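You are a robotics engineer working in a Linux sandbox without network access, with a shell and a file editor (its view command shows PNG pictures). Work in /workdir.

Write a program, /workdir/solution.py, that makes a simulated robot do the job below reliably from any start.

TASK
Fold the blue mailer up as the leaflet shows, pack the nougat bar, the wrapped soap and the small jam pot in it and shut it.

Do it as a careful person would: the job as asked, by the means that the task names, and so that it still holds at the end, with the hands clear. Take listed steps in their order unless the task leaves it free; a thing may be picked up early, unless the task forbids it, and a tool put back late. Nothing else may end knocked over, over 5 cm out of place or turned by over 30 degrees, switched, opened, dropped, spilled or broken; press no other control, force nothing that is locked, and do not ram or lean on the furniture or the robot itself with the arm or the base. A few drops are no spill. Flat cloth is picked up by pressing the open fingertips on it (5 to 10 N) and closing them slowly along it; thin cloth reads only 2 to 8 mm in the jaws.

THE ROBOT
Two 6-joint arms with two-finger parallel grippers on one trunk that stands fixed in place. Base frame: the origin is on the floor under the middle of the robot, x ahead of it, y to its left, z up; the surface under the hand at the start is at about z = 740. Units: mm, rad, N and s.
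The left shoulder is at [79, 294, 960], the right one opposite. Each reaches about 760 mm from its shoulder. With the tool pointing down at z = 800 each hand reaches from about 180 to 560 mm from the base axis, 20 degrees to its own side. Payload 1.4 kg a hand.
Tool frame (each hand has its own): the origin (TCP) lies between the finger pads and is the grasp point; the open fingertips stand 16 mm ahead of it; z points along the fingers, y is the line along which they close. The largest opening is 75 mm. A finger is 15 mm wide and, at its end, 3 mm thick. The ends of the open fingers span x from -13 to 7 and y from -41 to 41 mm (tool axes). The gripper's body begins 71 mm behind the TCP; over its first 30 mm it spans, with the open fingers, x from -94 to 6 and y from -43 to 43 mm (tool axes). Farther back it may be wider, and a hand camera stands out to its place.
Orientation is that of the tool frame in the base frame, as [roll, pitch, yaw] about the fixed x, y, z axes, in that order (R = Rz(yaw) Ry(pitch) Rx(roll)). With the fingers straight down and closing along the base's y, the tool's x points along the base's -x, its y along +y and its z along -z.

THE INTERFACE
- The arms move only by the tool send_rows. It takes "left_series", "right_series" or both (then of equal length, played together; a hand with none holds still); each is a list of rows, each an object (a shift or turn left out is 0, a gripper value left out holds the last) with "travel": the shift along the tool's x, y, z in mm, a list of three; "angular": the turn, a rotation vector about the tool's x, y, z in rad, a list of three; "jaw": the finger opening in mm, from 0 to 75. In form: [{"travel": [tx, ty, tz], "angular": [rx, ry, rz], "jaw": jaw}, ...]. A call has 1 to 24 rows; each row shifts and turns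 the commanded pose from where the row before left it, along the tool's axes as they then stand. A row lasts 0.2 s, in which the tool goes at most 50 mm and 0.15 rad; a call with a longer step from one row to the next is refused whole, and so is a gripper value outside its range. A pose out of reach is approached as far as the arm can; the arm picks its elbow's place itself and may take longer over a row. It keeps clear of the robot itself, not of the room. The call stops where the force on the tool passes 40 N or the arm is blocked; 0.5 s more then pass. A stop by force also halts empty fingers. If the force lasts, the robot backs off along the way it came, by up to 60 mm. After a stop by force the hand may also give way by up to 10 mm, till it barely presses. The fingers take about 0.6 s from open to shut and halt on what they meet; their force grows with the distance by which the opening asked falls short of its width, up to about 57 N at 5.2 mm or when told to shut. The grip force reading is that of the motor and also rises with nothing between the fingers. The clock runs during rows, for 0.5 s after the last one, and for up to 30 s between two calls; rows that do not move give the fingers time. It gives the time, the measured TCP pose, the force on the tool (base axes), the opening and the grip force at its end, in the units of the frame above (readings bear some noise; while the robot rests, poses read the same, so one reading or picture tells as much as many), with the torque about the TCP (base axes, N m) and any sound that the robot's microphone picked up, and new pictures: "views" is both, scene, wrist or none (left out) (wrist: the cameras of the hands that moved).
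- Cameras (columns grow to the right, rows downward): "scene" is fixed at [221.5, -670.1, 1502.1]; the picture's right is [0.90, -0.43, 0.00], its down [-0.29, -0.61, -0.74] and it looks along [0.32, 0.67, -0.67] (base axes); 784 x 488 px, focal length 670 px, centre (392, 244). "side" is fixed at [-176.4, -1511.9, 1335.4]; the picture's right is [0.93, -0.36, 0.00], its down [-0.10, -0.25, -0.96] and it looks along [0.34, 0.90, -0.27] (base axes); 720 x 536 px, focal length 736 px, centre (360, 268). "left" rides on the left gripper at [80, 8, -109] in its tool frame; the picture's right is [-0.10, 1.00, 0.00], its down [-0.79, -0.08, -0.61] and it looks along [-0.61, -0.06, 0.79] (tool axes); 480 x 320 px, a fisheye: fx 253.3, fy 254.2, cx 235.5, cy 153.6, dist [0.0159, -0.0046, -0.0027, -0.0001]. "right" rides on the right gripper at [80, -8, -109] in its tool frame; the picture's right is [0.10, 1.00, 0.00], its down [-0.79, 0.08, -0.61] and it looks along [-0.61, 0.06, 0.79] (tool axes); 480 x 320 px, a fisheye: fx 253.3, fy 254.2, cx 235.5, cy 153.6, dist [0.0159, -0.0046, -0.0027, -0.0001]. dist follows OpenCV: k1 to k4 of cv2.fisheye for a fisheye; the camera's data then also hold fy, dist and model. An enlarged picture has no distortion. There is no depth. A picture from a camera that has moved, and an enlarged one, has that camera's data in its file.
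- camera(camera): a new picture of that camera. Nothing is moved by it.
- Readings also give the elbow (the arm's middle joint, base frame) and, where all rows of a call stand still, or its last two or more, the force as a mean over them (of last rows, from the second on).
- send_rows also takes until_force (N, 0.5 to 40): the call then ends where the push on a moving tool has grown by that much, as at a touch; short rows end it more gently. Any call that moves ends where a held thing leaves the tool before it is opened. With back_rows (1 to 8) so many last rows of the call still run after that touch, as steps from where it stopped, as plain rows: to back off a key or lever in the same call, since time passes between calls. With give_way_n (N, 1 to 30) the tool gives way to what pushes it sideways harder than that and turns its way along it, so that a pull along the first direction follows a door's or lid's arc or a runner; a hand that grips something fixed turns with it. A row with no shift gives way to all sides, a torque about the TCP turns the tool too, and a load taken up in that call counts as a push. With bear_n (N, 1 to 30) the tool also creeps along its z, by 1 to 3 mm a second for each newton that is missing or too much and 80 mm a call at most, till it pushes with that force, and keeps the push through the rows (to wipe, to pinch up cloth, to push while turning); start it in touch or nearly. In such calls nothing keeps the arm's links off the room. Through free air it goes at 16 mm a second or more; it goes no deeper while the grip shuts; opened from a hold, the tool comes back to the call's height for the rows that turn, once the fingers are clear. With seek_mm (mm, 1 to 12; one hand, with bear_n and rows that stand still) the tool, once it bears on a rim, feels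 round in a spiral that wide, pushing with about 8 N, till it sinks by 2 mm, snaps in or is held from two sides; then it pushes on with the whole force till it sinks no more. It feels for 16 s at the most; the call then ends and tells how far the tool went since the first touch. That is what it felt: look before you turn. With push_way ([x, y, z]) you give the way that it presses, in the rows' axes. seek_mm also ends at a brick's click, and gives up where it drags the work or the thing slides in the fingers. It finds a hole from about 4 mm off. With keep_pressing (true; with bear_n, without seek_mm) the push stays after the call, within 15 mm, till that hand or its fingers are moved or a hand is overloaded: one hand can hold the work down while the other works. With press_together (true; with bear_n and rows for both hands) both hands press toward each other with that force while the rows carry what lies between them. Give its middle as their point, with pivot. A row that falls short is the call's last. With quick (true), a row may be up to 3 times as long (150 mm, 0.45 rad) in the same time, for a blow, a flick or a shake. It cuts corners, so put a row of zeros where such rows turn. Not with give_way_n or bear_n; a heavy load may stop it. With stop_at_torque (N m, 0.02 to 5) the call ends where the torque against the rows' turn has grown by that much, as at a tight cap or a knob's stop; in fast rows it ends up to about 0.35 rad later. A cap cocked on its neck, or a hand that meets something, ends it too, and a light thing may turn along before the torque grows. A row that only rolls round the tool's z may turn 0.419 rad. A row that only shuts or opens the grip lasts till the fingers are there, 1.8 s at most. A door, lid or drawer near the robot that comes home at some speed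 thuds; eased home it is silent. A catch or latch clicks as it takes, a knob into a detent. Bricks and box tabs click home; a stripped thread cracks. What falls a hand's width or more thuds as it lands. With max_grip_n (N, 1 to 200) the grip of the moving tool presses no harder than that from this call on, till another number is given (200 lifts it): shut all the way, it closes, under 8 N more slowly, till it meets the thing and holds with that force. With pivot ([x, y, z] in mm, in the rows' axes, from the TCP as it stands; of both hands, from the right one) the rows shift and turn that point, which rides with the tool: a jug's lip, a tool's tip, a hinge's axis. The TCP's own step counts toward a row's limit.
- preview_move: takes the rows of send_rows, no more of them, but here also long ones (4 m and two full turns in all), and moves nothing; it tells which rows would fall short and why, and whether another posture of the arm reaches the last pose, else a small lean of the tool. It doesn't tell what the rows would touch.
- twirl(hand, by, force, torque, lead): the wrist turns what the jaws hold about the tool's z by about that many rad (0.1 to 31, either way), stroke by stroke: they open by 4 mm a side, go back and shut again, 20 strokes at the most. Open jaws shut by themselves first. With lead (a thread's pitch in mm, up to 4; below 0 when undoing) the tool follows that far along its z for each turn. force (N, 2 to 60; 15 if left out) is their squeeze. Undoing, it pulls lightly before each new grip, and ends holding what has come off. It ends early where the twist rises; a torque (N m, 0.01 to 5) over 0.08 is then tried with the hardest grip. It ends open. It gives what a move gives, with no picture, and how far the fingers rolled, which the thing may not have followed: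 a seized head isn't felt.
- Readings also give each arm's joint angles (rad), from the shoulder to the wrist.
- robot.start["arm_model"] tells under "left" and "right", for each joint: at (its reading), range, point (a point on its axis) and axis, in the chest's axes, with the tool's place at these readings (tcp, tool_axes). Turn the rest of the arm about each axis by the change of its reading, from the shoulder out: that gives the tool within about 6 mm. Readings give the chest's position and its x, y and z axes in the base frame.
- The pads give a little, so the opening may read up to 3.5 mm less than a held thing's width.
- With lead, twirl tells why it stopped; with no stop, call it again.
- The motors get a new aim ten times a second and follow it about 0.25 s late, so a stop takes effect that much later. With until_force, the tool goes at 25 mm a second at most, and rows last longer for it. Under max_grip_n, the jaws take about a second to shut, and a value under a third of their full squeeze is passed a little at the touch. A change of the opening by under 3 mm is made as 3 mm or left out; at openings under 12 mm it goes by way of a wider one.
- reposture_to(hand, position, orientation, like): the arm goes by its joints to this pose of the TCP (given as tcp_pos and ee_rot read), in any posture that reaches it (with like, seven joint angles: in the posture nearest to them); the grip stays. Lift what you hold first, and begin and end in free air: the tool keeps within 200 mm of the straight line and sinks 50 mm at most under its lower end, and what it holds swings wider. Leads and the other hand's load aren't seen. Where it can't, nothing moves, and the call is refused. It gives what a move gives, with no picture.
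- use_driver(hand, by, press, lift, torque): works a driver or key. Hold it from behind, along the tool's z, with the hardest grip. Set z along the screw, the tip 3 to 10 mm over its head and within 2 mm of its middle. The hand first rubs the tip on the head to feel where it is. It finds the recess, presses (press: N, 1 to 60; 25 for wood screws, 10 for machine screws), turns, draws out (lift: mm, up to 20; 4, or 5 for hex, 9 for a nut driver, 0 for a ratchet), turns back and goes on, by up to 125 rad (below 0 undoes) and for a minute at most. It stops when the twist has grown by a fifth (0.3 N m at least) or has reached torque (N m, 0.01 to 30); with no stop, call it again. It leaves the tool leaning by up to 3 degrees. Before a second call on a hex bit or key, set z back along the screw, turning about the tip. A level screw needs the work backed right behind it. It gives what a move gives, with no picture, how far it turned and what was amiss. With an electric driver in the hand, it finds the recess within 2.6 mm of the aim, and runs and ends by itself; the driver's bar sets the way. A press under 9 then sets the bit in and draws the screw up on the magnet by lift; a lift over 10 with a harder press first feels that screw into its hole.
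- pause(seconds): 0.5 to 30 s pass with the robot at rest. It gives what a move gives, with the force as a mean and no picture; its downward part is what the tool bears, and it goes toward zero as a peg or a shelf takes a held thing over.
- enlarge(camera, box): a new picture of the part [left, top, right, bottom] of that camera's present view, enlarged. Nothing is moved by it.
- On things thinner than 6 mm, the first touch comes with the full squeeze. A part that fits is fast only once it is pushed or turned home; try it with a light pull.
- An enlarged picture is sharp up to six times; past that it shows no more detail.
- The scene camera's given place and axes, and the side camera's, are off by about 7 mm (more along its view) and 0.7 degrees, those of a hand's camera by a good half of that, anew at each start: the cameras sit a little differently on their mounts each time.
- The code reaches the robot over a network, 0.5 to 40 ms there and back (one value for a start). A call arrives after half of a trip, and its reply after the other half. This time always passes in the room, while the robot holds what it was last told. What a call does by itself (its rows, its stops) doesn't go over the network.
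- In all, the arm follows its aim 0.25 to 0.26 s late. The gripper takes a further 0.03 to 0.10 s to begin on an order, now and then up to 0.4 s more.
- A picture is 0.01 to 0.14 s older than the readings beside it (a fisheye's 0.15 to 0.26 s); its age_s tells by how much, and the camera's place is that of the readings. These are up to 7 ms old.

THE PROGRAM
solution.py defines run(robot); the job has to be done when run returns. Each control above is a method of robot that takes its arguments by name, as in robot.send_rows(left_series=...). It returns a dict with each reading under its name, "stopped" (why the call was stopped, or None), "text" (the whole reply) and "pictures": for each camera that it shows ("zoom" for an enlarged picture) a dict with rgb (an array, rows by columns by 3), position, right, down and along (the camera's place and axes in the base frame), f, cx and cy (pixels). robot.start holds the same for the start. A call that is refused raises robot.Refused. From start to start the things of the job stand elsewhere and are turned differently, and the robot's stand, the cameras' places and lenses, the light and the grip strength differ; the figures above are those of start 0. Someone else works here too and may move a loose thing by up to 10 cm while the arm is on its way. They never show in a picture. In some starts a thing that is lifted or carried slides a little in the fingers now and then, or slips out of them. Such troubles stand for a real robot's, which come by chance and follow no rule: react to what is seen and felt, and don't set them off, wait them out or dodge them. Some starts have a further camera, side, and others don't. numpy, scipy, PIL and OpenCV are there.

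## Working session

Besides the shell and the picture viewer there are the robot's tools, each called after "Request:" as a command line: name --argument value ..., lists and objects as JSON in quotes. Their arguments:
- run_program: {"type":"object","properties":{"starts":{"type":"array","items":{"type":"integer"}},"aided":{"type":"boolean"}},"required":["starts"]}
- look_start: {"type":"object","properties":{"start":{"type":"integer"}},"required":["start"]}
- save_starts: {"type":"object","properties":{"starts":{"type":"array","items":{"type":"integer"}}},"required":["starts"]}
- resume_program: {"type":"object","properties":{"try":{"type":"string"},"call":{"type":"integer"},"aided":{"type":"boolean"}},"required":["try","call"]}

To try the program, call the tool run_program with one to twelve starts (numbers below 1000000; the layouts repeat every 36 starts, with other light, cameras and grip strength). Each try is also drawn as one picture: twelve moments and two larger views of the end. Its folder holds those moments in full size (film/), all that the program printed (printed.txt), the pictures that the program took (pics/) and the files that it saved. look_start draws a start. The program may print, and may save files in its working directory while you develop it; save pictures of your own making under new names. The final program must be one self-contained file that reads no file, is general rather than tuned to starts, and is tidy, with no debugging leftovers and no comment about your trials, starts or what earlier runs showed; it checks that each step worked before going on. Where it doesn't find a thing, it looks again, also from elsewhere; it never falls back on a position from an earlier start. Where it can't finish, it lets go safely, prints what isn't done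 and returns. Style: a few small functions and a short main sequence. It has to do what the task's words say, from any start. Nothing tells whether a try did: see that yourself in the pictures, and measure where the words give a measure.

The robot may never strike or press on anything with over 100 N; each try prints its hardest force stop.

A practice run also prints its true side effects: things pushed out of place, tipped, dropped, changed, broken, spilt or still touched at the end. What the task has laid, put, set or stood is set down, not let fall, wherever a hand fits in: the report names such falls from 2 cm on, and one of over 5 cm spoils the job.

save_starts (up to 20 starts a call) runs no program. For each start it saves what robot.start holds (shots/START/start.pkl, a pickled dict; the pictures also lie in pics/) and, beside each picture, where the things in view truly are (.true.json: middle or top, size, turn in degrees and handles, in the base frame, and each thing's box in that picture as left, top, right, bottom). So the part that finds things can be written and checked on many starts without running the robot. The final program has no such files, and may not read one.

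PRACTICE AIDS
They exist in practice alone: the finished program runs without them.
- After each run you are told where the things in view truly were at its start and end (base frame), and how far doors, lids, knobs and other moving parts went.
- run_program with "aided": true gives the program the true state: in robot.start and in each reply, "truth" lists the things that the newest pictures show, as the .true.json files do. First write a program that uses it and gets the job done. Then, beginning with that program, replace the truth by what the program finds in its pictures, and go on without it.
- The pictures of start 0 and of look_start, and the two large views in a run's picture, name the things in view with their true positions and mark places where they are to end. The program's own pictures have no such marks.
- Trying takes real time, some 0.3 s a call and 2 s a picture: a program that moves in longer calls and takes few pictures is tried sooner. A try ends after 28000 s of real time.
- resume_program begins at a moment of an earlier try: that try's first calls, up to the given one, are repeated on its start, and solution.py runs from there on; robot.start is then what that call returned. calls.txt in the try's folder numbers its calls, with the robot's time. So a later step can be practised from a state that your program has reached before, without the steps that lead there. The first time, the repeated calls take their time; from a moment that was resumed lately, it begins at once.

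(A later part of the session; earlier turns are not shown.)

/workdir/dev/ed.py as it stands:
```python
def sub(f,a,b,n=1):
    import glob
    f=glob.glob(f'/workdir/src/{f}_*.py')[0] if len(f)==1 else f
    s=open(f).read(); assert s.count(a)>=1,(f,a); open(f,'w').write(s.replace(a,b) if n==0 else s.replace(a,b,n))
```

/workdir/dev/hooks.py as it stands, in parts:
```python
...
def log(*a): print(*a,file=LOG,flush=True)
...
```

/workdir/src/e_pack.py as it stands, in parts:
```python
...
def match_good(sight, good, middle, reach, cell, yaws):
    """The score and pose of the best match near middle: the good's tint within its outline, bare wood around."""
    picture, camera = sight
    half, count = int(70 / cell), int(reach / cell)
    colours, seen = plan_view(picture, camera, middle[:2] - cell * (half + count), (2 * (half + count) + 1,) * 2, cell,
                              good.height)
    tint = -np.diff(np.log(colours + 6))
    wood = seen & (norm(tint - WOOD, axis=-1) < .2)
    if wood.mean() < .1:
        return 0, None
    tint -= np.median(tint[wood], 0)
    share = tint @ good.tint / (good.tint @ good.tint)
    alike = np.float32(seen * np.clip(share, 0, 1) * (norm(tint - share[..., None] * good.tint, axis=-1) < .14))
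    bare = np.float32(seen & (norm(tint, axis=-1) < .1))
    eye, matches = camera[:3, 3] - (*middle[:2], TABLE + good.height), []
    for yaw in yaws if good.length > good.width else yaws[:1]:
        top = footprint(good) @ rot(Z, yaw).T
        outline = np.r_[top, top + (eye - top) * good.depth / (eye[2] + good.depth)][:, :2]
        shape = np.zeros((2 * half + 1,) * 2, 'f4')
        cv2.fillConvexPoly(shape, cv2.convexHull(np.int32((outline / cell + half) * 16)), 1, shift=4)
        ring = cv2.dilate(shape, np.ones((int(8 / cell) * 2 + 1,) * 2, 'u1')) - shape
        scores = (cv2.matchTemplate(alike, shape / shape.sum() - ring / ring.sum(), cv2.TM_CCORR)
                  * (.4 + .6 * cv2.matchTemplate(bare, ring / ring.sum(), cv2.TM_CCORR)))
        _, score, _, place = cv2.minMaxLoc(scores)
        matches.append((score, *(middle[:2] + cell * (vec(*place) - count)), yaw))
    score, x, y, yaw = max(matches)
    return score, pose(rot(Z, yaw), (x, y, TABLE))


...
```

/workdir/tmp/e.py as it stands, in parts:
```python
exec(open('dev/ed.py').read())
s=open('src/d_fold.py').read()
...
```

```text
truly, at the end (base frame, mm): blue mailer middle [390.0, -190.0, 741.0], turned -130.0 degrees; nougat bar middle [483.0, 53.0, 748.0], turned 8.0 degrees; blue mailer inside top [393.0, -193.0, 743.0], turned -130.0 degrees; wrapped soap middle [586.0, 8.0, 750.0], turned 45.0 degrees; small jam pot middle [321.0, 22.0, 755.0], turned 31.0 degrees; blue mailer right lid wing middle [367.0, -308.0, 858.0], turned to -0.9 degrees (shut 90.0, open 0.0); blue mailer right wall top middle [331.0, -259.0, 803.0], turned to 80.8 degrees (shut 90.0, open 0.0); blue mailer tuck flap middle [435.0, -228.0, 939.0], turned to 1.3 degrees (shut 90.0, open 0.0); blue mailer right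 outer wall middle [329.0, -261.0, 772.0], turned to 89.6 degrees (shut 90.0, open 0.0); blue mailer right inner wall middle [334.0, -256.0, 774.0], turned to 98.4 degrees (shut 90.0, open 0.0); blue mailer lid middle [434.0, -228.0, 857.0], turned to 0.1 degrees (shut 90.0, open 0.0); blue mailer back wall middle [433.0, -227.0, 772.0], turned to 89.1 degrees (shut 90.0, open 0.0); blue mailer front wall middle [346.0, -153.0, 772.0], turned to 89.1 degrees (shut 90.0, open 0.0); blue mailer left lid wing middle [502.0, -148.0, 858.0], turned to 0.0 degrees (shut 90.0, open 0.0); blue mailer left wall top middle [448.0, -121.0, 803.0], turned to 80.5 degrees (shut 90.0, open 0.0); blue mailer left inner wall middle [446.0, -124.0, 774.0], turned to 98.7 degrees (shut 90.0, open 0.0)
truly, parts that move: blue mailer right outer wall turns from 90 (shut) to 0 (open) degrees: -0 at the start, -1.1 to 90.4 on the way, 89.6 at the end; blue mailer front wall turns from 90 (shut) to 0 (open) degrees: 0 at the start, 0 to 137.7 on the way, 89.1 at the end; blue mailer right front ear turns from 90 (shut) to 0 (open) degrees: -0 at the start, -2.2 to 172 on the way, 89.5 at the end; blue mailer right wall top turns from 90 (shut) to 0 (open) degrees: 0 at the start, 0 to 99.2 on the way, 80.8 at the end; blue mailer back wall turns from 90 (shut) to 0 (open) degrees: -0 at the start, -0.3 to 92.2 on the way, 89.1 at the end; blue mailer right back ear turns from 90 (shut) to 0 (open) degrees: 0 at the start, -1.3 to 172 on the way, 89.5 at the end; blue mailer right inner wall turns from 90 (shut) to 0 (open) degrees: 0 at the start, 0 to 109.6 on the way, 98.4 at the end; blue mailer left outer wall turns from 90 (shut) to 0 (open) degrees: -0 at the start, -5.4 to 90.5 on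 the way, 89.6 at the end
Stopped: not packed: nougat bar, soap, jam pot. Not done: packing the goods, shutting the lid

start 142: the program ran to its end; ended at 395 s after 294 calls; force stops 0; side effects: none; picture: runs/080_start142/film.png
truly, at the start (base frame, mm): blue mailer middle [350.0, -266.0, 741.0], turned -77.0 degrees; nougat bar middle [335.0, 14.0, 748.0], turned 176.0 degrees; blue mailer inside top [354.0, -265.0, 743.0], turned -77.0 degrees; wrapped soap middle [580.0, 0.0, 750.0], turned 98.0 degrees; small jam pot middle [492.0, 96.0, 755.0], turned -47.0 degrees; blue mailer front wall middle [265.0, -285.0, 741.0], turned to 0.0 degrees (shut 90.0, open 0.0); blue mailer left front ear middle [241.0, -173.0, 741.0], turned to -0.0 degrees (shut 90.0, open 0.0); blue mailer left outer wall middle [323.0, -145.0, 741.0], turned to -0.0 degrees (shut 90.0, open 0.0); blue mailer back wall middle [435.0, -247.0, 741.0], turned to -0.0 degrees (shut 90.0, open 0.0); blue mailer left wall top middle [316.0, -112.0, 741.0], turned to 0.0 degrees (shut 90.0, open 0.0); blue mailer right front ear middle [291.0, -397.0, 741.0], turned to -0.0 degrees (shut 90.0, open 0.0); blue mailer left back ear middle [409.0, -135.0, 741.0], turned to 0.0 degrees (shut 90.0, open 0.0); blue mailer right outer wall middle [377.0, -387.0, 741.0], turned to -0.0 degrees (shut 90.0, open 0.0); blue mailer left inner wall middle [308.0, -79.0, 741.0], turned to 0.0 degrees (shut 90.0, open 0.0); blue mailer right wall top middle [384.0, -420.0, 741.0], turned to 0.0 degrees (shut 90.0, open 0.0); blue mailer right back ear middle [459.0, -360.0, 741.0], turned to 0.0 degrees (shut 90.0, open 0.0)
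truly, at the end (base frame, mm): blue mailer middle [390.0, -179.0, 741.0], turned -129.0 degrees; nougat bar middle [335.0, 14.0, 748.0], turned 176.0 degrees; blue mailer inside top [393.0, -182.0, 743.0], turned -129.0 degrees; wrapped soap middle [580.0, 0.0, 750.0], turned 98.0 degrees; small jam pot middle [491.0, 97.0, 755.0], turned -47.0 degrees; blue mailer right lid wing middle [368.0, -297.0, 858.0], turned to 0.3 degrees (shut 90.0, open 0.0); blue mailer right wall top middle [333.0, -249.0, 803.0], turned to 80.9 degrees (shut 90.0, open 0.0); blue mailer tuck flap middle [435.0, -217.0, 939.0], turned to 1.3 degrees (shut 90.0, open 0.0); blue mailer right outer wall middle [330.0, -252.0, 772.0], turned to 89.6 degrees (shut 90.0, open 0.0); blue mailer right inner wall middle [335.0, -246.0, 774.0], turned to 98.3 degrees (shut 90.0, open 0.0); blue mailer lid middle [435.0, -216.0, 857.0], turned to 0.3 degrees (shut 90.0, open 0.0); blue mailer back wall middle [434.0, -216.0, 772.0], turned to 89.0 degrees (shut 90.0, open 0.0); blue mailer front wall middle [346.0, -143.0, 772.0], turned to 89.1 degrees (shut 90.0, open 0.0); blue mailer left lid wing middle [501.0, -136.0, 858.0], turned to 0.0 degrees (shut 90.0, open 0.0); blue mailer left wall top middle [447.0, -110.0, 803.0], turned to 81.0 degrees (shut 90.0, open 0.0); blue mailer left inner wall middle [445.0, -113.0, 774.0], turned to 98.2 degrees (shut 90.0, open 0.0)
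truly, parts that move: blue mailer front wall turns from 90 (shut) to 0 (open) degrees: 0 at the start, 0 to 137.7 on the way, 89.1 at the end; blue mailer left front ear turns from 90 (shut) to 0 (open) degrees: -0 at the start, -2.4 to 167 on the way, 89.5 at the end; blue mailer left outer wall turns from 90 (shut) to 0 (open) degrees: -0 at the start, -4 to 90.5 on the way, 89.6 at the end; blue mailer back wall turns from 90 (shut) to 0 (open) degrees: -0 at the start, -1 to 92.4 on the way, 89 at the end; blue mailer left wall top turns from 90 (shut) to 0 (open) degrees: 0 at the start, -0.6 to 81 on the way, 81 at the end; blue mailer right front ear turns from 90 (shut) to 0 (open) degrees: -0 at the start, -2.5 to 172 on the way, 89.5 at the end; blue mailer left back ear turns from 90 (shut) to 0 (open) degrees: 0 at the start, -1.2 to 172 on the way, 89.5 at the end; blue mailer right outer wall turns from 90 (shut) to 0 (open) degrees: -0 at the start, -1.3 to 90.4 on the way, 89.6 at the end
Stopped: not packed: nougat bar, soap, jam pot. Not done: packing the goods, shutting the lid

start 143: the program ran to its end; ended at 418 s after 306 calls; force stops 1, the hardest at 40 N; side effects: none; picture: runs/080_start143/film.png
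truly, at the start (base frame, mm): blue mailer middle [425.0, -181.0, 741.0], turned -101.0 degrees; nougat bar middle [761.0, 147.0, 748.0], turned -63.0 degrees; blue mailer inside top [429.0, -182.0, 743.0], turned -101.0 degrees; wrapped soap middle [453.0, 91.0, 750.0], turned -162.0 degrees; small jam pot middle [591.0, 84.0, 755.0], turned -2.0 degrees; blue mailer front wall middle [340.0, -164.0, 741.0], turned to -0.0 degrees (shut 90.0, open 0.0); blue mailer left front ear middle [364.0, -51.0, 741.0], turned to -0.0 degrees (shut 90.0, open 0.0); blue mailer right front ear middle [319.0, -277.0, 741.0], turned to -0.0 degrees (shut 90.0, open 0.0); blue mailer left outer wall middle [450.0, -59.0, 741.0], turned to -0.0 degrees (shut 90.0, open 0.0); blue mailer left wall top middle [456.0, -26.0, 741.0], turned to 0.0 degrees (shut 90.0, open 0.0); blue mailer left inner wall middle [463.0, 7.0, 741.0], turned to 0.0 degrees (shut 90.0, open 0.0); blue mailer right outer wall middle [401.0, -302.0, 741.0], turned to -0.0 degrees (shut 90.0, open 0.0); blue mailer right wall top middle [394.0, -336.0, 741.0], turned to 0.0 degrees (shut 90.0, open 0.0); blue mailer back wall middle [511.0, -198.0, 741.0], turned to -0.0 degrees (shut 90.0, open 0.0); blue mailer left back ear middle [532.0, -85.0, 741.0], turned to 0.0 degrees (shut 90.0, open 0.0); blue mailer right inner wall middle [388.0, -368.0, 741.0], turned to 0.0 degrees (shut 90.0, open 0.0)
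truly, at the end (base frame, mm): blue mailer middle [407.0, -192.0, 741.0], turned -130.0 degrees; nougat bar middle [761.0, 147.0, 748.0], turned -63.0 degrees; blue mailer inside top [410.0, -194.0, 743.0], turned -130.0 degrees; wrapped soap middle [436.0, -163.0, 753.0], turned 139.0 degrees; small jam pot middle [591.0, 84.0, 755.0], turned -2.0 degrees; blue mailer right lid wing middle [386.0, -310.0, 858.0], turned to 0.1 degrees (shut 90.0, open 0.0); blue mailer right wall top middle [350.0, -261.0, 803.0], turned to 80.9 degrees (shut 90.0, open 0.0); blue mailer tuck flap middle [453.0, -230.0, 939.0], turned to 0.5 degrees (shut 90.0, open 0.0); blue mailer right outer wall middle [348.0, -264.0, 772.0], turned to 89.6 degrees (shut 90.0, open 0.0); blue mailer right inner wall middle [352.0, -259.0, 774.0], turned to 98.4 degrees (shut 90.0, open 0.0); blue mailer lid middle [452.0, -229.0, 857.0], turned to 0.1 degrees (shut 90.0, open 0.0); blue mailer back wall middle [451.0, -228.0, 772.0], turned to 89.1 degrees (shut 90.0, open 0.0); blue mailer front wall middle [363.0, -156.0, 772.0], turned to 89.1 degrees (shut 90.0, open 0.0); blue mailer left lid wing middle [519.0, -148.0, 858.0], turned to 0.0 degrees (shut 90.0, open 0.0); blue mailer left wall top middle [465.0, -122.0, 803.0], turned to 80.5 degrees (shut 90.0, open 0.0); blue mailer left inner wall middle [462.0, -125.0, 774.0], turned to 98.7 degrees (shut 90.0, open 0.0)
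truly, parts that move: blue mailer front wall turns from 90 (shut) to 0 (open) degrees: -0 at the start, -0 to 137.8 on the way, 89.1 at the end; blue mailer left front ear turns from 90 (shut) to 0 (open) degrees: -0 at the start, -2.2 to 166.5 on the way, 89.5 at the end; blue mailer right front ear turns from 90 (shut) to 0 (open) degrees: -0 at the start, -2.2 to 172 on the way, 89.5 at the end; blue mailer left outer wall turns from 90 (shut) to 0 (open) degrees: -0 at the start, -2.4 to 90.5 on the way, 89.6 at the end; blue mailer left wall top turns from 90 (shut) to 0 (open) degrees: 0 at the start, 0 to 80.5 on the way, 80.5 at the end; blue mailer left inner wall turns from 90 (shut) to 0 (open) degrees: 0 at the start, 0 to 124.3 on the way, 98.7 at the end; blue mailer right outer wall turns from 90 (shut) to 0 (open) degrees: -0 at the start, -1.2 to 90.4 on the way, 89.6 at the end; blue mailer right wall top turns from 90 (shut) to 0 (open) degrees: 0 at the start, 0 to 97.3 on the way, 80.9 at the end
Stopped: not packed: nougat bar, jam pot. Not done: packing the goods, shutting the lid

start 144: the program ran to its end; ended at 389 s after 293 calls; force stops 0; side effects: none; picture: runs/080_start144/film.png
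truly, at the start (base frame, mm): blue mailer middle [346.0, -114.0, 741.0], turned -109.0 degrees; nougat bar middle [480.0, 195.0, 748.0], turned 162.0 degrees; blue mailer inside top [350.0, -116.0, 743.0], turned -109.0 degrees; wrapped soap middle [369.0, 214.0, 750.0], turned 94.0 degrees; small jam pot middle [298.0, 192.0, 755.0], turned 128.0 degrees; blue mailer front wall middle [264.0, -86.0, 741.0], turned to 0.0 degrees (shut 90.0, open 0.0); blue mailer left front ear middle [302.0, 22.0, 741.0], turned to -0.0 degrees (shut 90.0, open 0.0); blue mailer left outer wall middle [386.0, 3.0, 741.0], turned to -0.0 degrees (shut 90.0, open 0.0); blue mailer left inner wall middle [408.0, 66.0, 741.0], turned to 0.0 degrees (shut 90.0, open 0.0); blue mailer back wall middle [429.0, -143.0, 741.0], turned to -0.0 degrees (shut 90.0, open 0.0); blue mailer left wall top middle [397.0, 35.0, 741.0], turned to 0.0 degrees (shut 90.0, open 0.0); blue mailer left back ear middle [464.0, -34.0, 741.0], turned to 0.0 degrees (shut 90.0, open 0.0); blue mailer right front ear middle [228.0, -195.0, 741.0], turned to -0.0 degrees (shut 90.0, open 0.0); blue mailer right outer wall middle [306.0, -232.0, 741.0], turned to -0.0 degrees (shut 90.0, open 0.0); blue mailer right back ear middle [390.0, -251.0, 741.0], turned to 0.0 degrees (shut 90.0, open 0.0); blue mailer right wall top middle [295.0, -264.0, 741.0], turned to 0.0 degrees (shut 90.0, open 0.0)
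truly, at the end (base frame, mm): blue mailer middle [384.0, -188.0, 741.0], turned -130.0 degrees; nougat bar middle [480.0, 195.0, 748.0], turned 162.0 degrees; blue mailer inside top [387.0, -191.0, 743.0], turned -130.0 degrees; wrapped soap middle [369.0, 214.0, 750.0], turned 94.0 degrees; small jam pot middle [298.0, 192.0, 755.0], turned 128.0 degrees; blue mailer right lid wing middle [361.0, -306.0, 858.0], turned to 0.4 degrees (shut 90.0, open 0.0); blue mailer right wall top middle [325.0, -257.0, 803.0], turned to 80.6 degrees (shut 90.0, open 0.0); blue mailer tuck flap middle [429.0, -227.0, 939.0], turned to 0.5 degrees (shut 90.0, open 0.0); blue mailer right back ear middle [350.0, -278.0, 771.0], turned to 89.5 degrees (shut 90.0, open 0.0); blue mailer right outer wall middle [323.0, -260.0, 772.0], turned to 89.6 degrees (shut 90.0, open 0.0); blue mailer right inner wall middle [328.0, -254.0, 774.0], turned to 98.7 degrees (shut 90.0, open 0.0); blue mailer lid middle [428.0, -226.0, 857.0], turned to 0.1 degrees (shut 90.0, open 0.0); blue mailer right front ear middle [301.0, -237.0, 771.0], turned to 89.5 degrees (shut 90.0, open 0.0); blue mailer back wall middle [427.0, -225.0, 772.0], turned to 88.9 degrees (shut 90.0, open 0.0); blue mailer front wall middle [340.0, -152.0, 772.0], turned to 89.0 degrees (shut 90.0, open 0.0); blue mailer left lid wing middle [496.0, -147.0, 858.0], turned to 0.0 degrees (shut 90.0, open 0.0)
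truly, parts that move: blue mailer front wall turns from 90 (shut) to 0 (open) degrees: 0 at the start, 0 to 138.2 on the way, 89 at the end; blue mailer left front ear turns from 90 (shut) to 0 (open) degrees: -0 at the start, -2.7 to 165.5 on the way, 89.5 at the end; blue mailer left outer wall turns from 90 (shut) to 0 (open) degrees: -0 at the start, -4.4 to 90.5 on the way, 89.6 at the end; blue mailer left inner wall turns from 90 (shut) to 0 (open) degrees: 0 at the start, -0.3 to 124.3 on the way, 98.9 at the end; blue mailer back wall turns from 90 (shut) to 0 (open) degrees: -0 at the start, -0.6 to 91.6 on the way, 88.9 at the end; blue mailer left wall top turns from 90 (shut) to 0 (open) degrees: 0 at the start, -0.7 to 80.3 on the way, 80.3 at the end; blue mailer left back ear turns from 90 (shut) to 0 (open) degrees: 0 at the start, -0.3 to 172 on the way, 89.5 at the end; blue mailer right front ear turns from 90 (shut) to 0 (open) degrees: -0 at the start, -2.8 to 172 on the way, 89.5 at the end
Stopped: not packed: nougat bar, soap, jam pot. Not done: packing the goods, shutting the lid

start 145: the program ran to its end; ended at 403 s after 305 calls; force stops 2, the hardest at 40 N; side effects: none; picture: runs/080_start145/film.png
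truly, at the start (base frame, mm): blue mailer middle [357.0, -116.0, 741.0], turned -90.0 degrees; nougat bar middle [606.0, 113.0, 748.0], turned 103.0 degrees; blue mailer inside top [361.0, -116.0, 743.0], turned -90.0 degrees; wrapped soap middle [484.0, 109.0, 750.0], turned -23.0 degrees; small jam pot middle [332.0, 160.0, 755.0], turned -97.0 degrees; blue mailer left inner wall middle [358.0, 75.0, 741.0], turned to 0.0 degrees (shut 90.0, open 0.0); blue mailer front wall middle [270.0, -116.0, 741.0], turned to 0.0 degrees (shut 90.0, open 0.0); blue mailer left wall top middle [358.0, 42.0, 741.0], turned to 0.0 degrees (shut 90.0, open 0.0); blue mailer right front ear middle [271.0, -231.0, 741.0], turned to -0.0 degrees (shut 90.0, open 0.0); blue mailer left front ear middle [272.0, -1.0, 741.0], turned to -0.0 degrees (shut 90.0, open 0.0); blue mailer left outer wall middle [358.0, 8.0, 741.0], turned to -0.0 degrees (shut 90.0, open 0.0); blue mailer right outer wall middle [356.0, -240.0, 741.0], turned to -0.0 degrees (shut 90.0, open 0.0); blue mailer back wall middle [444.0, -117.0, 741.0], turned to -0.0 degrees (shut 90.0, open 0.0); blue mailer right wall top middle [356.0, -274.0, 741.0], turned to 0.0 degrees (shut 90.0, open 0.0); blue mailer right back ear middle [442.0, -232.0, 741.0], turned to 0.0 degrees (shut 90.0, open 0.0); blue mailer left back ear middle [443.0, -2.0, 741.0], turned to 0.0 degrees (shut 90.0, open 0.0)
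truly, at the end (base frame, mm): blue mailer middle [393.0, -192.0, 741.0], turned -130.0 degrees; nougat bar middle [606.0, 113.0, 748.0], turned 103.0 degrees; blue mailer inside top [396.0, -194.0, 743.0], turned -130.0 degrees; wrapped soap middle [485.0, 114.0, 750.0], turned -19.0 degrees; small jam pot middle [332.0, 160.0, 755.0], turned -97.0 degrees; blue mailer right lid wing middle [370.0, -309.0, 858.0], turned to 0.3 degrees (shut 90.0, open 0.0); blue mailer right wall top middle [335.0, -261.0, 803.0], turned to 81.1 degrees (shut 90.0, open 0.0); blue mailer tuck flap middle [438.0, -230.0, 939.0], turned to 0.5 degrees (shut 90.0, open 0.0); blue mailer right outer wall middle [332.0, -263.0, 772.0], turned to 89.6 degrees (shut 90.0, open 0.0); blue mailer right inner wall middle [337.0, -258.0, 774.0], turned to 98.1 degrees (shut 90.0, open 0.0); blue mailer lid middle [438.0, -230.0, 857.0], turned to 0.1 degrees (shut 90.0, open 0.0); blue mailer back wall middle [436.0, -229.0, 772.0], turned to 89.0 degrees (shut 90.0, open 0.0); blue mailer front wall middle [350.0, -155.0, 772.0], turned to 89.1 degrees (shut 90.0, open 0.0); blue mailer left lid wing middle [505.0, -150.0, 858.0], turned to 0.0 degrees (shut 90.0, open 0.0); blue mailer left wall top middle [451.0, -123.0, 803.0], turned to 80.1 degrees (shut 90.0, open 0.0); blue mailer left inner wall middle [449.0, -126.0, 774.0], turned to 99.1 degrees (shut 90.0, open 0.0)
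truly, parts that move: blue mailer left inner wall turns from 90 (shut) to 0 (open) degrees: 0 at the start, -0.3 to 124 on the way, 99.1 at the end; blue mailer front wall turns from 90 (shut) to 0 (open) degrees: 0 at the start, 0 to 138.7 on the way, 89.1 at the end; blue mailer left wall top turns from 90 (shut) to 0 (open) degrees: 0 at the start, -0.7 to 80.3 on the way, 80.1 at the end; blue mailer right front ear turns from 90 (shut) to 0 (open) degrees: -0 at the start, -3.2 to 172 on the way, 89.5 at the end; blue mailer left front ear turns from 90 (shut) to 0 (open) degrees: -0 at the start, -3.2 to 164.4 on the way, 89.5 at the end; blue mailer left outer wall turns from 90 (shut) to 0 (open) degrees: -0 at the start, -4.7 to 90.5 on the way, 89.6 at the end; blue mailer right outer wall turns from 90 (shut) to 0 (open) degrees: -0 at the start, -1.4 to 90.4 on the way, 89.6 at the end; blue mailer back wall turns from 90 (shut) to 0 (open) degrees: -0 at the start, -1.1 to 90.6 on the way, 89 at the end
Stopped: not packed: nougat bar, soap, jam pot. Not done: packing the goods, shutting the lid

start 146: the program ran to its end; ended at 388 s after 291 calls; force stops 0; side effects: none; picture: runs/080_start146/film.png
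truly, at the start (base frame, mm): blue mailer middle [333.0, -110.0, 741.0], turned -89.0 degrees; nougat bar middle [518.0, 203.0, 748.0], turned -71.0 degrees; blue mailer inside top [337.0, -110.0, 743.0], turned -89.0 degrees; wrapped soap middle [417.0, 172.0, 750.0], turned 162.0 degrees; small jam pot middle [238.0, 189.0, 755.0], turned 41.0 degrees; blue mailer front wall middle [247.0, -112.0, 741.0], turned to 0.0 degrees (shut 90.0, open 0.0); blue mailer back wall middle [420.0, -109.0, 741.0], turned to -0.0 degrees (shut 90.0, open 0.0); blue mailer right outer wall middle [336.0, -234.0, 741.0], turned to -0.0 degrees (shut 90.0, open 0.0); blue mailer right front ear middle [250.0, -227.0, 741.0], turned to -0.0 degrees (shut 90.0, open 0.0); blue mailer left outer wall middle [331.0, 14.0, 741.0], turned to -0.0 degrees (shut 90.0, open 0.0); blue mailer left front ear middle [245.0, 3.0, 741.0], turned to -0.0 degrees (shut 90.0, open 0.0); blue mailer right wall top middle [336.0, -268.0, 741.0], turned to 0.0 degrees (shut 90.0, open 0.0); blue mailer right back ear middle [421.0, -223.0, 741.0], turned to 0.0 degrees (shut 90.0, open 0.0); blue mailer left back ear middle [417.0, 6.0, 741.0], turned to 0.0 degrees (shut 90.0, open 0.0); blue mailer left wall top middle [330.0, 48.0, 741.0], turned to 0.0 degrees (shut 90.0, open 0.0); blue mailer right inner wall middle [337.0, -301.0, 741.0], turned to 0.0 degrees (shut 90.0, open 0.0)
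truly, at the end (base frame, mm): blue mailer middle [383.0, -184.0, 741.0], turned -130.0 degrees; nougat bar middle [518.0, 203.0, 748.0], turned -71.0 degrees; blue mailer inside top [386.0, -187.0, 743.0], turned -130.0 degrees; wrapped soap middle [417.0, 172.0, 750.0], turned 162.0 degrees; small jam pot middle [238.0, 189.0, 755.0], turned 41.0 degrees; blue mailer right lid wing middle [361.0, -302.0, 858.0], turned to 0.6 degrees (shut 90.0, open 0.0); blue mailer right wall top middle [325.0, -254.0, 803.0], turned to 80.9 degrees (shut 90.0, open 0.0); blue mailer tuck flap middle [429.0, -223.0, 939.0], turned to 0.4 degrees (shut 90.0, open 0.0); blue mailer right outer wall middle [323.0, -256.0, 772.0], turned to 89.6 degrees (shut 90.0, open 0.0); blue mailer right inner wall middle [328.0, -251.0, 774.0], turned to 98.3 degrees (shut 90.0, open 0.0); blue mailer lid middle [428.0, -222.0, 857.0], turned to -0.2 degrees (shut 90.0, open 0.0); blue mailer back wall middle [427.0, -221.0, 772.0], turned to 89.0 degrees (shut 90.0, open 0.0); blue mailer front wall middle [339.0, -148.0, 772.0], turned to 89.0 degrees (shut 90.0, open 0.0); blue mailer left lid wing middle [495.0, -142.0, 858.0], turned to 0.0 degrees (shut 90.0, open 0.0); blue mailer left wall top middle [441.0, -115.0, 803.0], turned to 79.8 degrees (shut 90.0, open 0.0); blue mailer left inner wall middle [439.0, -118.0, 774.0], turned to 99.4 degrees (shut 90.0, open 0.0)
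truly, parts that move: blue mailer front wall turns from 90 (shut) to 0 (open) degrees: 0 at the start, 0 to 138.2 on the way, 89 at the end; blue mailer back wall turns from 90 (shut) to 0 (open) degrees: -0 at the start, -0.9 to 92.4 on the way, 89 at the end; blue mailer right outer wall turns from 90 (shut) to 0 (open) degrees: -0 at the start, -1.2 to 90.4 on the way, 89.6 at the end; blue mailer right front ear turns from 90 (shut) to 0 (open) degrees: -0 at the start, -2.8 to 172 on the way, 89.5 at the end; blue mailer left outer wall turns from 90 (shut) to 0 (open) degrees: -0 at the start, -3.9 to 90.5 on the way, 89.6 at the end; blue mailer left front ear turns from 90 (shut) to 0 (open) degrees: -0 at the start, -2.7 to 165.9 on the way, 89.5 at the end; blue mailer right wall top turns from 90 (shut) to 0 (open) degrees: 0 at the start, 0 to 99.4 on the way, 80.9 at the end; blue mailer right back ear turns from 90 (shut) to 0 (open) degrees: 0 at the start, -1.3 to 172 on the way, 89.5 at the end
Stopped: not packed: nougat bar, soap, jam pot. Not done: packing the goods, shutting the lid

start 147: the program ran to its end; ended at 472 s after 356 calls; force stops 3, the hardest at 56 N; side effects: none; picture: runs/080_start147/film.png
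truly, at the start (base frame, mm): blue mailer middle [326.0, -225.0, 741.0], turned -81.0 degrees; nougat bar middle [386.0, 136.0, 748.0], turned 98.0 degrees; blue mailer inside top [330.0, -224.0, 743.0], turned -81.0 degrees; wrapped soap middle [327.0, 90.0, 750.0], turned 95.0 degrees; small jam pot middle [241.0, 167.0, 755.0], turned -102.0 degrees; blue mailer back wall middle [412.0, -211.0, 741.0], turned to -0.0 degrees (shut 90.0, open 0.0); blue mailer left inner wall middle [297.0, -36.0, 741.0], turned to 0.0 degrees (shut 90.0, open 0.0); blue mailer front wall middle [241.0, -238.0, 741.0], turned to 0.0 degrees (shut 90.0, open 0.0); blue mailer left outer wall middle [307.0, -102.0, 741.0], turned to -0.0 degrees (shut 90.0, open 0.0); blue mailer left back ear middle [393.0, -98.0, 741.0], turned to 0.0 degrees (shut 90.0, open 0.0); blue mailer left wall top middle [302.0, -69.0, 741.0], turned to 0.0 degrees (shut 90.0, open 0.0); blue mailer right outer wall middle [345.0, -347.0, 741.0], turned to -0.0 degrees (shut 90.0, open 0.0); blue mailer left front ear middle [224.0, -125.0, 741.0], turned to -0.0 degrees (shut 90.0, open 0.0); blue mailer right back ear middle [429.0, -325.0, 741.0], turned to 0.0 degrees (shut 90.0, open 0.0); blue mailer right front ear middle [259.0, -352.0, 741.0], turned to -0.0 degrees (shut 90.0, open 0.0); blue mailer lid middle [497.0, -198.0, 741.0], turned to -0.0 degrees (shut 90.0, open 0.0)
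truly, at the end (base frame, mm): blue mailer middle [394.0, -188.0, 741.0], turned -130.0 degrees; nougat bar middle [386.0, 136.0, 748.0], turned 98.0 degrees; blue mailer inside top [397.0, -191.0, 743.0], turned -130.0 degrees; wrapped soap middle [327.0, 90.0, 750.0], turned 95.0 degrees; small jam pot middle [241.0, 167.0, 755.0], turned -102.0 degrees; blue mailer right lid wing middle [371.0, -306.0, 858.0], turned to 0.1 degrees (shut 90.0, open 0.0); blue mailer right wall top middle [335.0, -257.0, 803.0], turned to 80.7 degrees (shut 90.0, open 0.0); blue mailer tuck flap middle [439.0, -227.0, 939.0], turned to 0.5 degrees (shut 90.0, open 0.0); blue mailer right outer wall middle [333.0, -260.0, 772.0], turned to 89.6 degrees (shut 90.0, open 0.0); blue mailer right inner wall middle [338.0, -254.0, 774.0], turned to 98.6 degrees (shut 90.0, open 0.0); blue mailer lid middle [438.0, -226.0, 857.0], turned to -0.1 degrees (shut 90.0, open 0.0); blue mailer back wall middle [437.0, -225.0, 772.0], turned to 89.0 degrees (shut 90.0, open 0.0); blue mailer front wall middle [350.0, -151.0, 772.0], turned to 89.1 degrees (shut 90.0, open 0.0); blue mailer left lid wing middle [506.0, -146.0, 858.0], turned to 0.0 degrees (shut 90.0, open 0.0); blue mailer left wall top middle [452.0, -119.0, 803.0], turned to 79.5 degrees (shut 90.0, open 0.0); blue mailer left inner wall middle [449.0, -122.0, 774.0], turned to 99.7 degrees (shut 90.0, open 0.0)
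truly, parts that move: blue mailer back wall turns from 90 (shut) to 0 (open) degrees: -0 at the start, -1.9 to 91.7 on the way, 89 at the end; blue mailer left inner wall turns from 90 (shut) to 0 (open) degrees: 0 at the start, -0.2 to 124.3 on the way, 99.7 at the end; blue mailer front wall turns from 90 (shut) to 0 (open) degrees: 0 at the start, 0 to 137.4 on the way, 89.1 at the end; blue mailer left outer wall turns from 90 (shut) to 0 (open) degrees: -0 at the start, -2.2 to 90.5 on the way, 89.6 at the end; blue mailer left back ear turns from 90 (shut) to 0 (open) degrees: 0 at the start, -3.1 to 171.9 on the way, 89.5 at the end; blue mailer left wall top turns from 90 (shut) to 0 (open) degrees: 0 at the start, -0.4 to 79.7 on the way, 79.5 at the end; blue mailer right outer wall turns from 90 (shut) to 0 (open) degrees: -0 at the start, -1.2 to 90.4 on the way, 89.6 at the end; blue mailer left front ear turns from 90 (shut) to 0 (open) degrees: -0 at the start, -2.2 to 166.5 on the way, 89.5 at the end
Stopped: not packed: nougat bar, soap, jam pot. Not done: packing the goods, shutting the lid
```

```bash
cd /workdir; sed -n '/SAVED pack_goods/,$p' runs/080_start144/log.txt | cut -c1-170 | head -24; for d in runs/080_*; do echo $d $(grep -E "CRASH|MOVED|passed its limit" $d/log.txt | cut -c1-100); done; grep -n "def around" -A3 src/e_pack.py; grep -n "def see_again" -A8 src/e_pack.py
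```

```text
SAVED pack_goods at call 231
232 l 347 survey_goods to -343,215,199 e -0,0,1 F 4,0,0 w 74.9 g0 | rwt=81 riw=99 bw=89 fw=89 [384,-188,0] y-40 t0
  GOOD nougat bar 0.78 (array([490., 198.]), 163) | bar[480,195,8]y162t0 soap[369,214,10]y94t0 pot[298,192,15]y128t0
  GOOD soap 0.65 (array([379., 218.]), 96) | bar[480,195,8]y162t0 soap[369,214,10]y94t0 pot[298,192,15]y128t0
  GOOD jam pot 0.69 (array([307., 194.]), -12) | bar[480,195,8]y162t0 soap[369,214,10]y94t0 pot[298,192,15]y128t0
236 l 352 pack_goods to -324,237,84 e -1,-0,1 F 3,0,1 w 74.9 g0 | bar[480,195,8]y162t0 soap[369,214,10]y94t0 pot[298,192,15]y128t0
  GOOD jam pot 0.68 (array([307., 195.]), -12) | bar[480,195,8]y162t0 soap[369,214,10]y94t0 pot[298,192,15]y128t0
239 l 354 pack_goods to -324,237,84 e -1,-0,0 F -1,-2,0 w 74.9 g0 | bar[480,195,8]y162t0 soap[369,214,10]y94t0 pot[298,192,15]y128t0
  GOOD jam pot 0.69 (array([307., 195.]), -12) | bar[480,195,8]y162t0 soap[369,214,10]y94t0 pot[298,192,15]y128t0
242 l 356 pack_goods to -324,237,84 e -1,-0,0 F -1,-1,0 w 74.9 g0 | bar[480,195,8]y162t0 soap[369,214,10]y94t0 pot[298,192,15]y128t0
  GOOD jam pot 0.69 (array([307., 195.]), -12) | bar[480,195,8]y162t0 soap[369,214,10]y94t0 pot[298,192,15]y128t0
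245 l 357 pack_goods to -324,237,84 e -1,-0,0 F -1,-2,-0 w 74.9 g0 | bar[480,195,8]y162t0 soap[369,214,10]y94t0 pot[298,192,15]y128t0
  GOOD jam pot 0.68 (array([307., 195.]), -12) | bar[480,195,8]y162t0 soap[369,214,10]y94t0 pot[298,192,15]y128t0
248 l 359 pack_goods to -324,237,84 e -1,-0,0 F -1,-1,1 w 74.9 g0 | bar[480,195,8]y162t0 soap[369,214,10]y94t0 pot[298,192,15]y128t0
  GOOD jam pot 0.69 (array([307., 195.]), -12) | bar[480,195,8]y162t0 soap[369,214,10]y94t0 pot[298,192,15]y128t0
251 l 361 pack_goods to -324,237,84 e -1,0,0 F -1,-0,1 w 74.9 g0 | bar[480,195,8]y162t0 soap[369,214,10]y94t0 pot[298,192,15]y128t0
  GOOD jam pot 0.69 (array([307., 195.]), -12) | bar[480,195,8]y162t0 soap[369,214,10]y94t0 pot[298,192,15]y128t0
254 l 363 pack_goods to -324,237,84 e -1,0,1 F -1,-1,-0 w 74.9 g0 | bar[480,195,8]y162t0 soap[369,214,10]y94t0 pot[298,192,15]y128t0
  GOOD jam pot 0.68 (array([307., 195.]), -12) | bar[480,195,8]y162t0 soap[369,214,10]y94t0 pot[298,192,15]y128t0
257 l 365 pack_goods to -323,237,84 e -1,0,0 F -4,-2,-1 w 74.9 g0 | bar[480,195,8]y162t0 soap[369,214,10]y94t0 pot[298,192,15]y128t0
  GOOD jam pot 0.69 (array([307., 194.]), -12) | bar[480,195,8]y162t0 soap[369,214,10]y94t0 pot[298,192,15]y128t0
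260 l 366 pack_goods to -324,237,84 e -0,-0,-0 F 1,2,-0 w 74.9 g0 | bar[480,195,8]y162t0 soap[369,214,10]y94t0 pot[298,192,15]y128t0
  GOOD jam pot 0.70 (array([307., 193.]), -12) | bar[480,195,8]y162t0 soap[369,214,10]y94t0 pot[298,192,15]y128t0
263 l 368 pack_goods to -323,236,84 e -1,1,-0 F 1,1,-0 w 74.9 g0 | bar[480,195,8]y162t0 soap[369,214,10]y94t0 pot[298,192,15]y128t0
runs/080_start112 MOVED 132 wrapped soap [416.0, -19.0, 750.0] [418.0, 48.0, 750.0]
runs/080_start115 MOVED 132 wrapped soap [508.0, 44.0, 750.0] [512.0, 59.0, 750.0]
runs/080_start117
runs/080_start121
runs/080_start140
runs/080_start141 MOVED 132 nougat bar [465.0, 32.0, 748.0] [483.0, 53.0, 748.0]
runs/080_start142
runs/080_start143 TEXT 75 stopped in row 9 (right hand): the force on the tool passed its limit at 40 N (the readin
runs/080_start144
runs/080_start145 TEXT 84 stopped in row 10 (right hand): the force on the tool passed its limit at 40 N (the readi TEXT 95 stopped in row 10 (right hand): the force on the tool passed its limit at 40 N (the readi MOVED 115 wrapped soap [484.0, 109.0, 750.0] [485.0, 113.0, 750.0]
runs/080_start146
runs/080_start147 TEXT 77 stopped in row 2 (right hand): the force on the tool passed its limit at 56 N (the readin TEXT 93 stopped in row 2 (right hand): the force on the tool passed its limit at 49 N (the readin TEXT 106 stopped in row 1 (right hand): the force on the tool passed its limit at 46 N (the readi
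57:def around(middle, along, across):
58-    return [middle + (x, y, 0) for x in along for y in across]
59-
60-
122:def see_again(bot, good, place):
123-    """The good's pose from a close look, or None if it is gone; a weaker match will do where it was seen before."""
124-    sight = bot.photograph(LEFT)
125-    near_score, near = refine_good(sight, good, place)
126-    score, found = find_good(sight, good, around(place[:3, 3], (0, -70, 70), (0, -70, 70)))
127-    return near if near_score > max(.25, score - .15) else found if score > .42 else None
128-
129-
130-def stayed(before, after):
```

```bash
cd /workdir; for s in 112 141; do grep -B6 -A2 "MOVED" runs/080_start$s/log.txt | cut -c1-150; done; grep -B3 -A1 MOVED runs/080_start145/log.txt | cut -c1-150; for d in runs/07[568]_*; do grep -H -A1 MOVED $d/log.txt | cut -c6-125 | paste - - | cut -c1-170; done
```

```text
125 l 191 fold_ears to 56,212,104 e 0,-1,-0 F 5,-1,-4 w 0.0 g39 | fw=89 bw=67 [399,-281,0] y-10 t0
  LOOK 7 l fold_ears n=120/142 d [ 1. -0.  5.  1.  4. -0.] box 399,-279,-9.8 b=66.6(66.8) l=1.1(?) lfe=87.0(?) | 399,-281,0] y-10 t0
128 l 194 fold_ears to 81,124,15 e 2,1,2 F -0,2,1 w 0.0 g39 | lbe=4 fw=89 lfe=87 [399,-281,0] y-11 t0
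129 l 197 fold_ears to 62,52,24 e -0,0,0 F -8,5,2 w 0.0 g39 | lbe=172 fw=89 bw=60 lfe=87 [399,-282,0] y-11 t0
130 l 198 fold_ears to 41,65,99 e 1,-1,-1 F 8,-5,-2 w 0.0 g39 | fw=89 lfe=87 bw=60 [399,-282,0] y-11 t0
131 l 200 fold_tray to 41,195,129 e 2,1,-1 F -2,0,0 w 0.0 g39 | fw=89 bw=60 lbe=87 [399,-282,0] y-11 t0
   MOVED 132 wrapped soap [416.0, -19.0, 750.0] [418.0, 48.0, 750.0]
132 r 202 carry to -105,64,37 e 3,-0,1 F 3,1,-0 w 2.4 g51 | fw=86 lbe=87 lfe=87 bw=60 [388,-179,3] y-27 t3
133 r 203 carry to -62,-55,33 e 0,-1,-1 F 1,-1,4 w 2.4 g51 | fw=89 lbe=87 lfe=87 bw=60 [385,-179,1] y-27 t0
125 l 186 fold_ears to 56,212,103 e -1,-0,-1 F 4,-1,-2 w 0.0 g38 | fw=90 bw=66 [388,-281,0] y-10 t0
  LOOK 7 l fold_ears n=120/139 d [ 1. -0.  7.  0.  5. -1.] box 397,-276,-9.9 b=65.4(66.0) l=1.2(?) lfe=87.0(?) | 388,-281,0] y-10 t0
128 l 189 fold_ears to 82,124,14 e 1,2,-0 F 0,2,2 w 0.0 g39 | lbe=4 fw=90 [389,-282,0] y-10 t0
129 l 192 fold_ears to 63,52,24 e -1,-1,2 F -8,7,3 w 0.0 g39 | lbe=171 fw=90 bw=60 [389,-282,0] y-11 t0
130 l 193 fold_ears to 41,65,100 e 0,-2,1 F 6,-5,-2 w 0.0 g38 | fw=90 bw=60 [389,-282,0] y-11 t0
131 l 194 fold_tray to 41,195,130 e -1,0,1 F 4,-2,-1 w 0.0 g39 | fw=90 bw=60 [389,-282,0] y-11 t0
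   MOVED 132 nougat bar [465.0, 32.0, 748.0] [483.0, 53.0, 748.0]
132 r 196 carry to -101,59,38 e 1,1,1 F -4,-1,1 w 2.3 g49 | fw=88 lbe=87 bw=61 [376,-183,3] y-27 t2
133 r 197 carry to -60,-57,34 e 0,0,-1 F 2,2,8 w 2.3 g50 | fw=89 lbe=87 bw=61 [376,-183,1] y-27 t0
112 l 146 crease_walls to 88,100,0 e 0,0,0 F 3,0,4 w 70.0 g0 | fw=27 [335,-54,209] y19 t49
113 l 147 crease_walls to 88,100,0 e 1,-1,-0 F 1,0,1 w 2.2 g55 | fw=29 [337,-55,211] y19 t47
114 l 151 crease_walls to -129,100,125 e 10,3,7 F 2,1,8 w 2.2 g55 | lbe=4 fw=139 bw=8 [320,-112,283] y19 t80
   MOVED 115 wrapped soap [484.0, 109.0, 750.0] [485.0, 113.0, 750.0]
115 l 156 crease_walls to 84,100,-33 e 2,1,0 F 3,-3,5 w 2.2 g55 | fw=17 l=4 [327,-53,203] y19 t55
075_start46/log.txt:   MOVED 153 wrapped soap [497.0, 14.0, 750.0] [510.0, 42.0, 750.0]	075_start46/log.txt:   MOVED 153 small jam pot [417.0, -14.0, 755.0] [438.0, 64.0,
075_start46/log.txt-153 r 233 carry to -98,57,37 e 2,-1,1 F -1,-0,0 w 2.4 | fw=88 lbe=85 lfe=87 bw=60 [387,-177,3] y-26 	
075_start47/log.txt:   MOVED 174 small jam pot [560.0, 26.0, 755.0] [565.0, 26.0, 755.0]	075_start47/log.txt-174 r 226 pry_front to -78,-25,20 e -0,3,-6 F 3,4,24 w 56.1 |
	075_start47/log.txt:   MOVED 189 small jam pot [565.0, 26.0, 755.0] [573.0, 25.0, 755.0]
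075_start47/log.txt-189 r 249 pinch_front to -94,-25,7 e -12,-1,-6 F -4,2,13 w 0.0 |  [470,-180,3] y-8 t3	
075_start55/log.txt:   MOVED 138 nougat bar [452.0, -13.0, 748.0] [484.0, 69.0, 748.0]	075_start55/log.txt-138 r 208 carry to -99,48,36 e 4,4,1 F 4,1,-1 w 2.7 | fw=89 lfe
075_start59/log.txt:   MOVED 98 wrapped soap [621.0, 179.0, 750.0] [647.0, 200.0, 750.0]	075_start59/log.txt-98 r 132 pry_front to -46,38,18 e 0,0,0 F 9,-11,9 w 57.1 | fw
076_start82/log.txt:   MOVED 138 wrapped soap [497.0, 14.0, 750.0] [510.0, 43.0, 750.0]	076_start82/log.txt:   MOVED 138 small jam pot [417.0, -14.0, 755.0] [440.0, 66.0,
076_start82/log.txt-138 r 212 carry to -105,65,37 e 2,1,-0 F 2,1,1 w 2.4 g53 | fw=87 lbe=86 bw=61 [382,-175,3] y-27 t2	
076_start96/log.txt:   MOVED 141 wrapped soap [512.0, 6.0, 750.0] [528.0, 44.0, 750.0]	076_start96/log.txt-141 r 215 carry to -100,63,35 e 2,1,-0 F -2,-1,0 w 2.3 g54 | fw
078_start112/log.txt:   MOVED 132 wrapped soap [416.0, -19.0, 750.0] [419.0, 50.0, 750.0]	078_start112/log.txt-132 r 201 carry to -100,59,37 e 3,-0,0 F 1,1,1 w 2.6 g51 | 
078_start129/log.txt:   MOVED 152 wrapped soap [482.0, 64.0, 750.0] [482.0, 70.0, 750.0]	078_start129/log.txt-152 r 228 carry to -110,61,37 e -0,-1,-2 F 4,0,-1 w 2.3 g51 
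```

```bash
cd /workdir; python3 - <<'E'
exec(open('dev/ed.py').read())
sub('e',"yaws if good.length > good.width else yaws[:1]:","yaws if good.length > good.width else [0]:")
E
sed -n '/SAVED pack_goods/,$p' runs/076_start82/log.txt | grep -E "noug|drag|FAIL" | cut -c1-190 | head -24; python3 - <<'E'
import glob,re
# jumps of goods during packing that were not by the hand
for d in sorted(glob.glob('/workdir/runs/07[568]_*')):
    last={}
    for l in open(d+'/log.txt'):
        for n,x,y,z in re.findall(r'(bar|soap|pot)\[(-?\d+),(-?\d+),(-?\d+)\]',l):
            p=(int(x),int(y))
            if n in last and abs(p[0]-last[n][0])+abs(p[1]-last[n][1])>25 and ('pack_goods' in l or 'GOOD' in l): print(d[-12:],n,last[n],p,l[:28].strip())
            last[n]=p
E
```

```text
  GOOD nougat bar 0.47 (array([723., -34.]), 102) | bar[711,-30,8]y100t0 soap[510,43,10]y72t0 pot[440,66,15]y-15t0
  GOOD nougat bar 0.39 (array([591.,  86.]), 132) | bar[711,-30,8]y100t0 soap[510,43,10]y72t0 pot[440,66,15]y-15t0
  GOOD nougat bar 0.70 (array([724., -34.]), 100) | bar[711,-30,8]y100t0 soap[510,43,10]y72t0 pot[440,66,15]y-15t0
  GOOD nougat bar 0.71 (array([724., -34.]), 100) | bar[711,-30,8]y100t0 soap[415,-145,13]y142t0 pot[357,-215,18]y-23t0
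SAVED dragnoug at call 276
277 l 435 drag to 143,335,7 e 0,-2,6 F -9,-1,4 w 74.6 g0 | bar[710,-120,8]y98t0 soap[415,-145,13]y142t0 pot[357,-215,18]y-23t0
278 l 441 drag to 143,335,8 e -1,-2,-0 F 3,0,0 w 0.0 g3 | bar[710,-120,8]y98t0 soap[415,-145,13]y142t0 pot[357,-215,18]y-23t0
279 l 442 drag to 143,335,8 e 3,3,6 F 4,3,2 w 74.9 g0 | bar[710,-120,8]y98t0 soap[415,-145,13]y142t0 pot[357,-215,18]y-23t0
280 l 444 drag to 118,336,70 e -0,0,0 F 8,2,-1 w 75.0 g0 | bar[710,-120,8]y98t0 soap[415,-145,13]y142t0 pot[357,-215,18]y-23t0
  GOOD nougat bar 0.63 (array([ 725., -122.]), 98) | bar[710,-120,8]y98t0 soap[415,-145,13]y142t0 pot[357,-215,18]y-23t0
  GOOD nougat bar 0.39 (array([416.,  48.]), 160) | bar[710,-120,8]y98t0 soap[415,-145,13]y142t0 pot[357,-215,18]y-23t0
  GOOD nougat bar 0.70 (array([ 725., -122.]), 98) | bar[710,-120,8]y98t0 soap[415,-145,13]y142t0 pot[357,-215,18]y-23t0
  GOOD nougat bar 0.48 (array([468., 228.]), 160) | bar[710,-120,8]y98t0 soap[415,-145,13]y142t0 pot[357,-215,18]y-23t0
  GOOD nougat bar 0.69 (array([ 725., -123.]), 97) | bar[710,-120,8]y98t0 soap[415,-145,13]y142t0 pot[357,-215,18]y-23t0
  GOOD nougat bar 0.63 (array([ 723., -125.]), 98) | bar[710,-120,8]y98t0 soap[415,-145,13]y142t0 pot[357,-215,18]y-23t0
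  GOOD nougat bar 0.39 (array([416.,  49.]), 160) | bar[710,-120,8]y98t0 soap[415,-145,13]y142t0 pot[357,-215,18]y-23t0
  GOOD nougat bar 0.69 (array([ 725., -123.]), 98) | bar[710,-120,8]y98t0 soap[415,-145,13]y142t0 pot[357,-215,18]y-23t0
  GOOD nougat bar 0.45 (array([470., 230.]), 162) | bar[710,-120,8]y98t0 soap[415,-145,13]y142t0 pot[357,-215,18]y-23t0
  GOOD nougat bar 0.68 (array([ 725., -122.]), 98) | bar[710,-120,8]y98t0 soap[415,-145,13]y142t0 pot[357,-215,18]y-23t0
  GOOD nougat bar 0.64 (array([ 722., -125.]), 98) | bar[710,-120,8]y98t0 soap[415,-145,13]y142t0 pot[357,-215,18]y-23t0
  GOOD nougat bar 0.39 (array([416.,  49.]), 160) | bar[710,-120,8]y98t0 soap[415,-145,13]y142t0 pot[357,-215,18]y-23t0
  GOOD nougat bar 0.69 (array([ 725., -122.]), 98) | bar[710,-120,8]y98t0 soap[415,-145,13]y142t0 pot[357,-215,18]y-23t0
  GOOD nougat bar 0.47 (array([470., 228.]), 160) | bar[710,-120,8]y98t0 soap[415,-145,13]y142t0 pot[357,-215,18]y-23t0
  GOOD nougat bar 0.69 (array([ 725., -123.]), 97) | bar[710,-120,8]y98t0 soap[415,-145,13]y142t0 pot[357,-215,18]y-23t0
/075_start46 pot (438, 64) (362, -220) GOOD soap 0.69 (array([525
/075_start46 soap (510, 42) (422, -150) GOOD nougat bar 0.63 (arra
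/075_start46 bar (711, -30) (773, 19) GOOD nougat bar 0.40 (arra
/075_start52 pot (300, 142) (281, 72) GOOD jam pot 0.52 (array([
/075_start52 pot (281, 72) (362, -224) GOOD nougat bar 0.83 (arra
/075_start52 bar (448, 190) (393, -194) GOOD soap 0.48 (array([563
/075_start55 soap (354, 19) (427, -152) GOOD nougat bar 0.84 (arra
/075_start55 bar (484, 69) (397, -185) GOOD jam pot 0.67 (array([
/075_start58 pot (300, 171) (361, -230) GOOD soap 0.62 (array([418
/075_start58 soap (418, 125) (419, -162) GOOD nougat bar 0.89 (arra
/075_start65 soap (390, 33) (434, -150) GOOD jam pot 0.65 (array([
/075_start65 pot (517, 113) (460, 55) GOOD jam pot 0.13 (array([
/075_start65 pot (460, 55) (426, 69) GOOD nougat bar 0.46 (arra
/075_start71 soap (453, 91) (432, -151) GOOD jam pot 0.66 (array([
/075_start71 pot (591, 83) (369, -216) GOOD nougat bar 0.63 (arra
```

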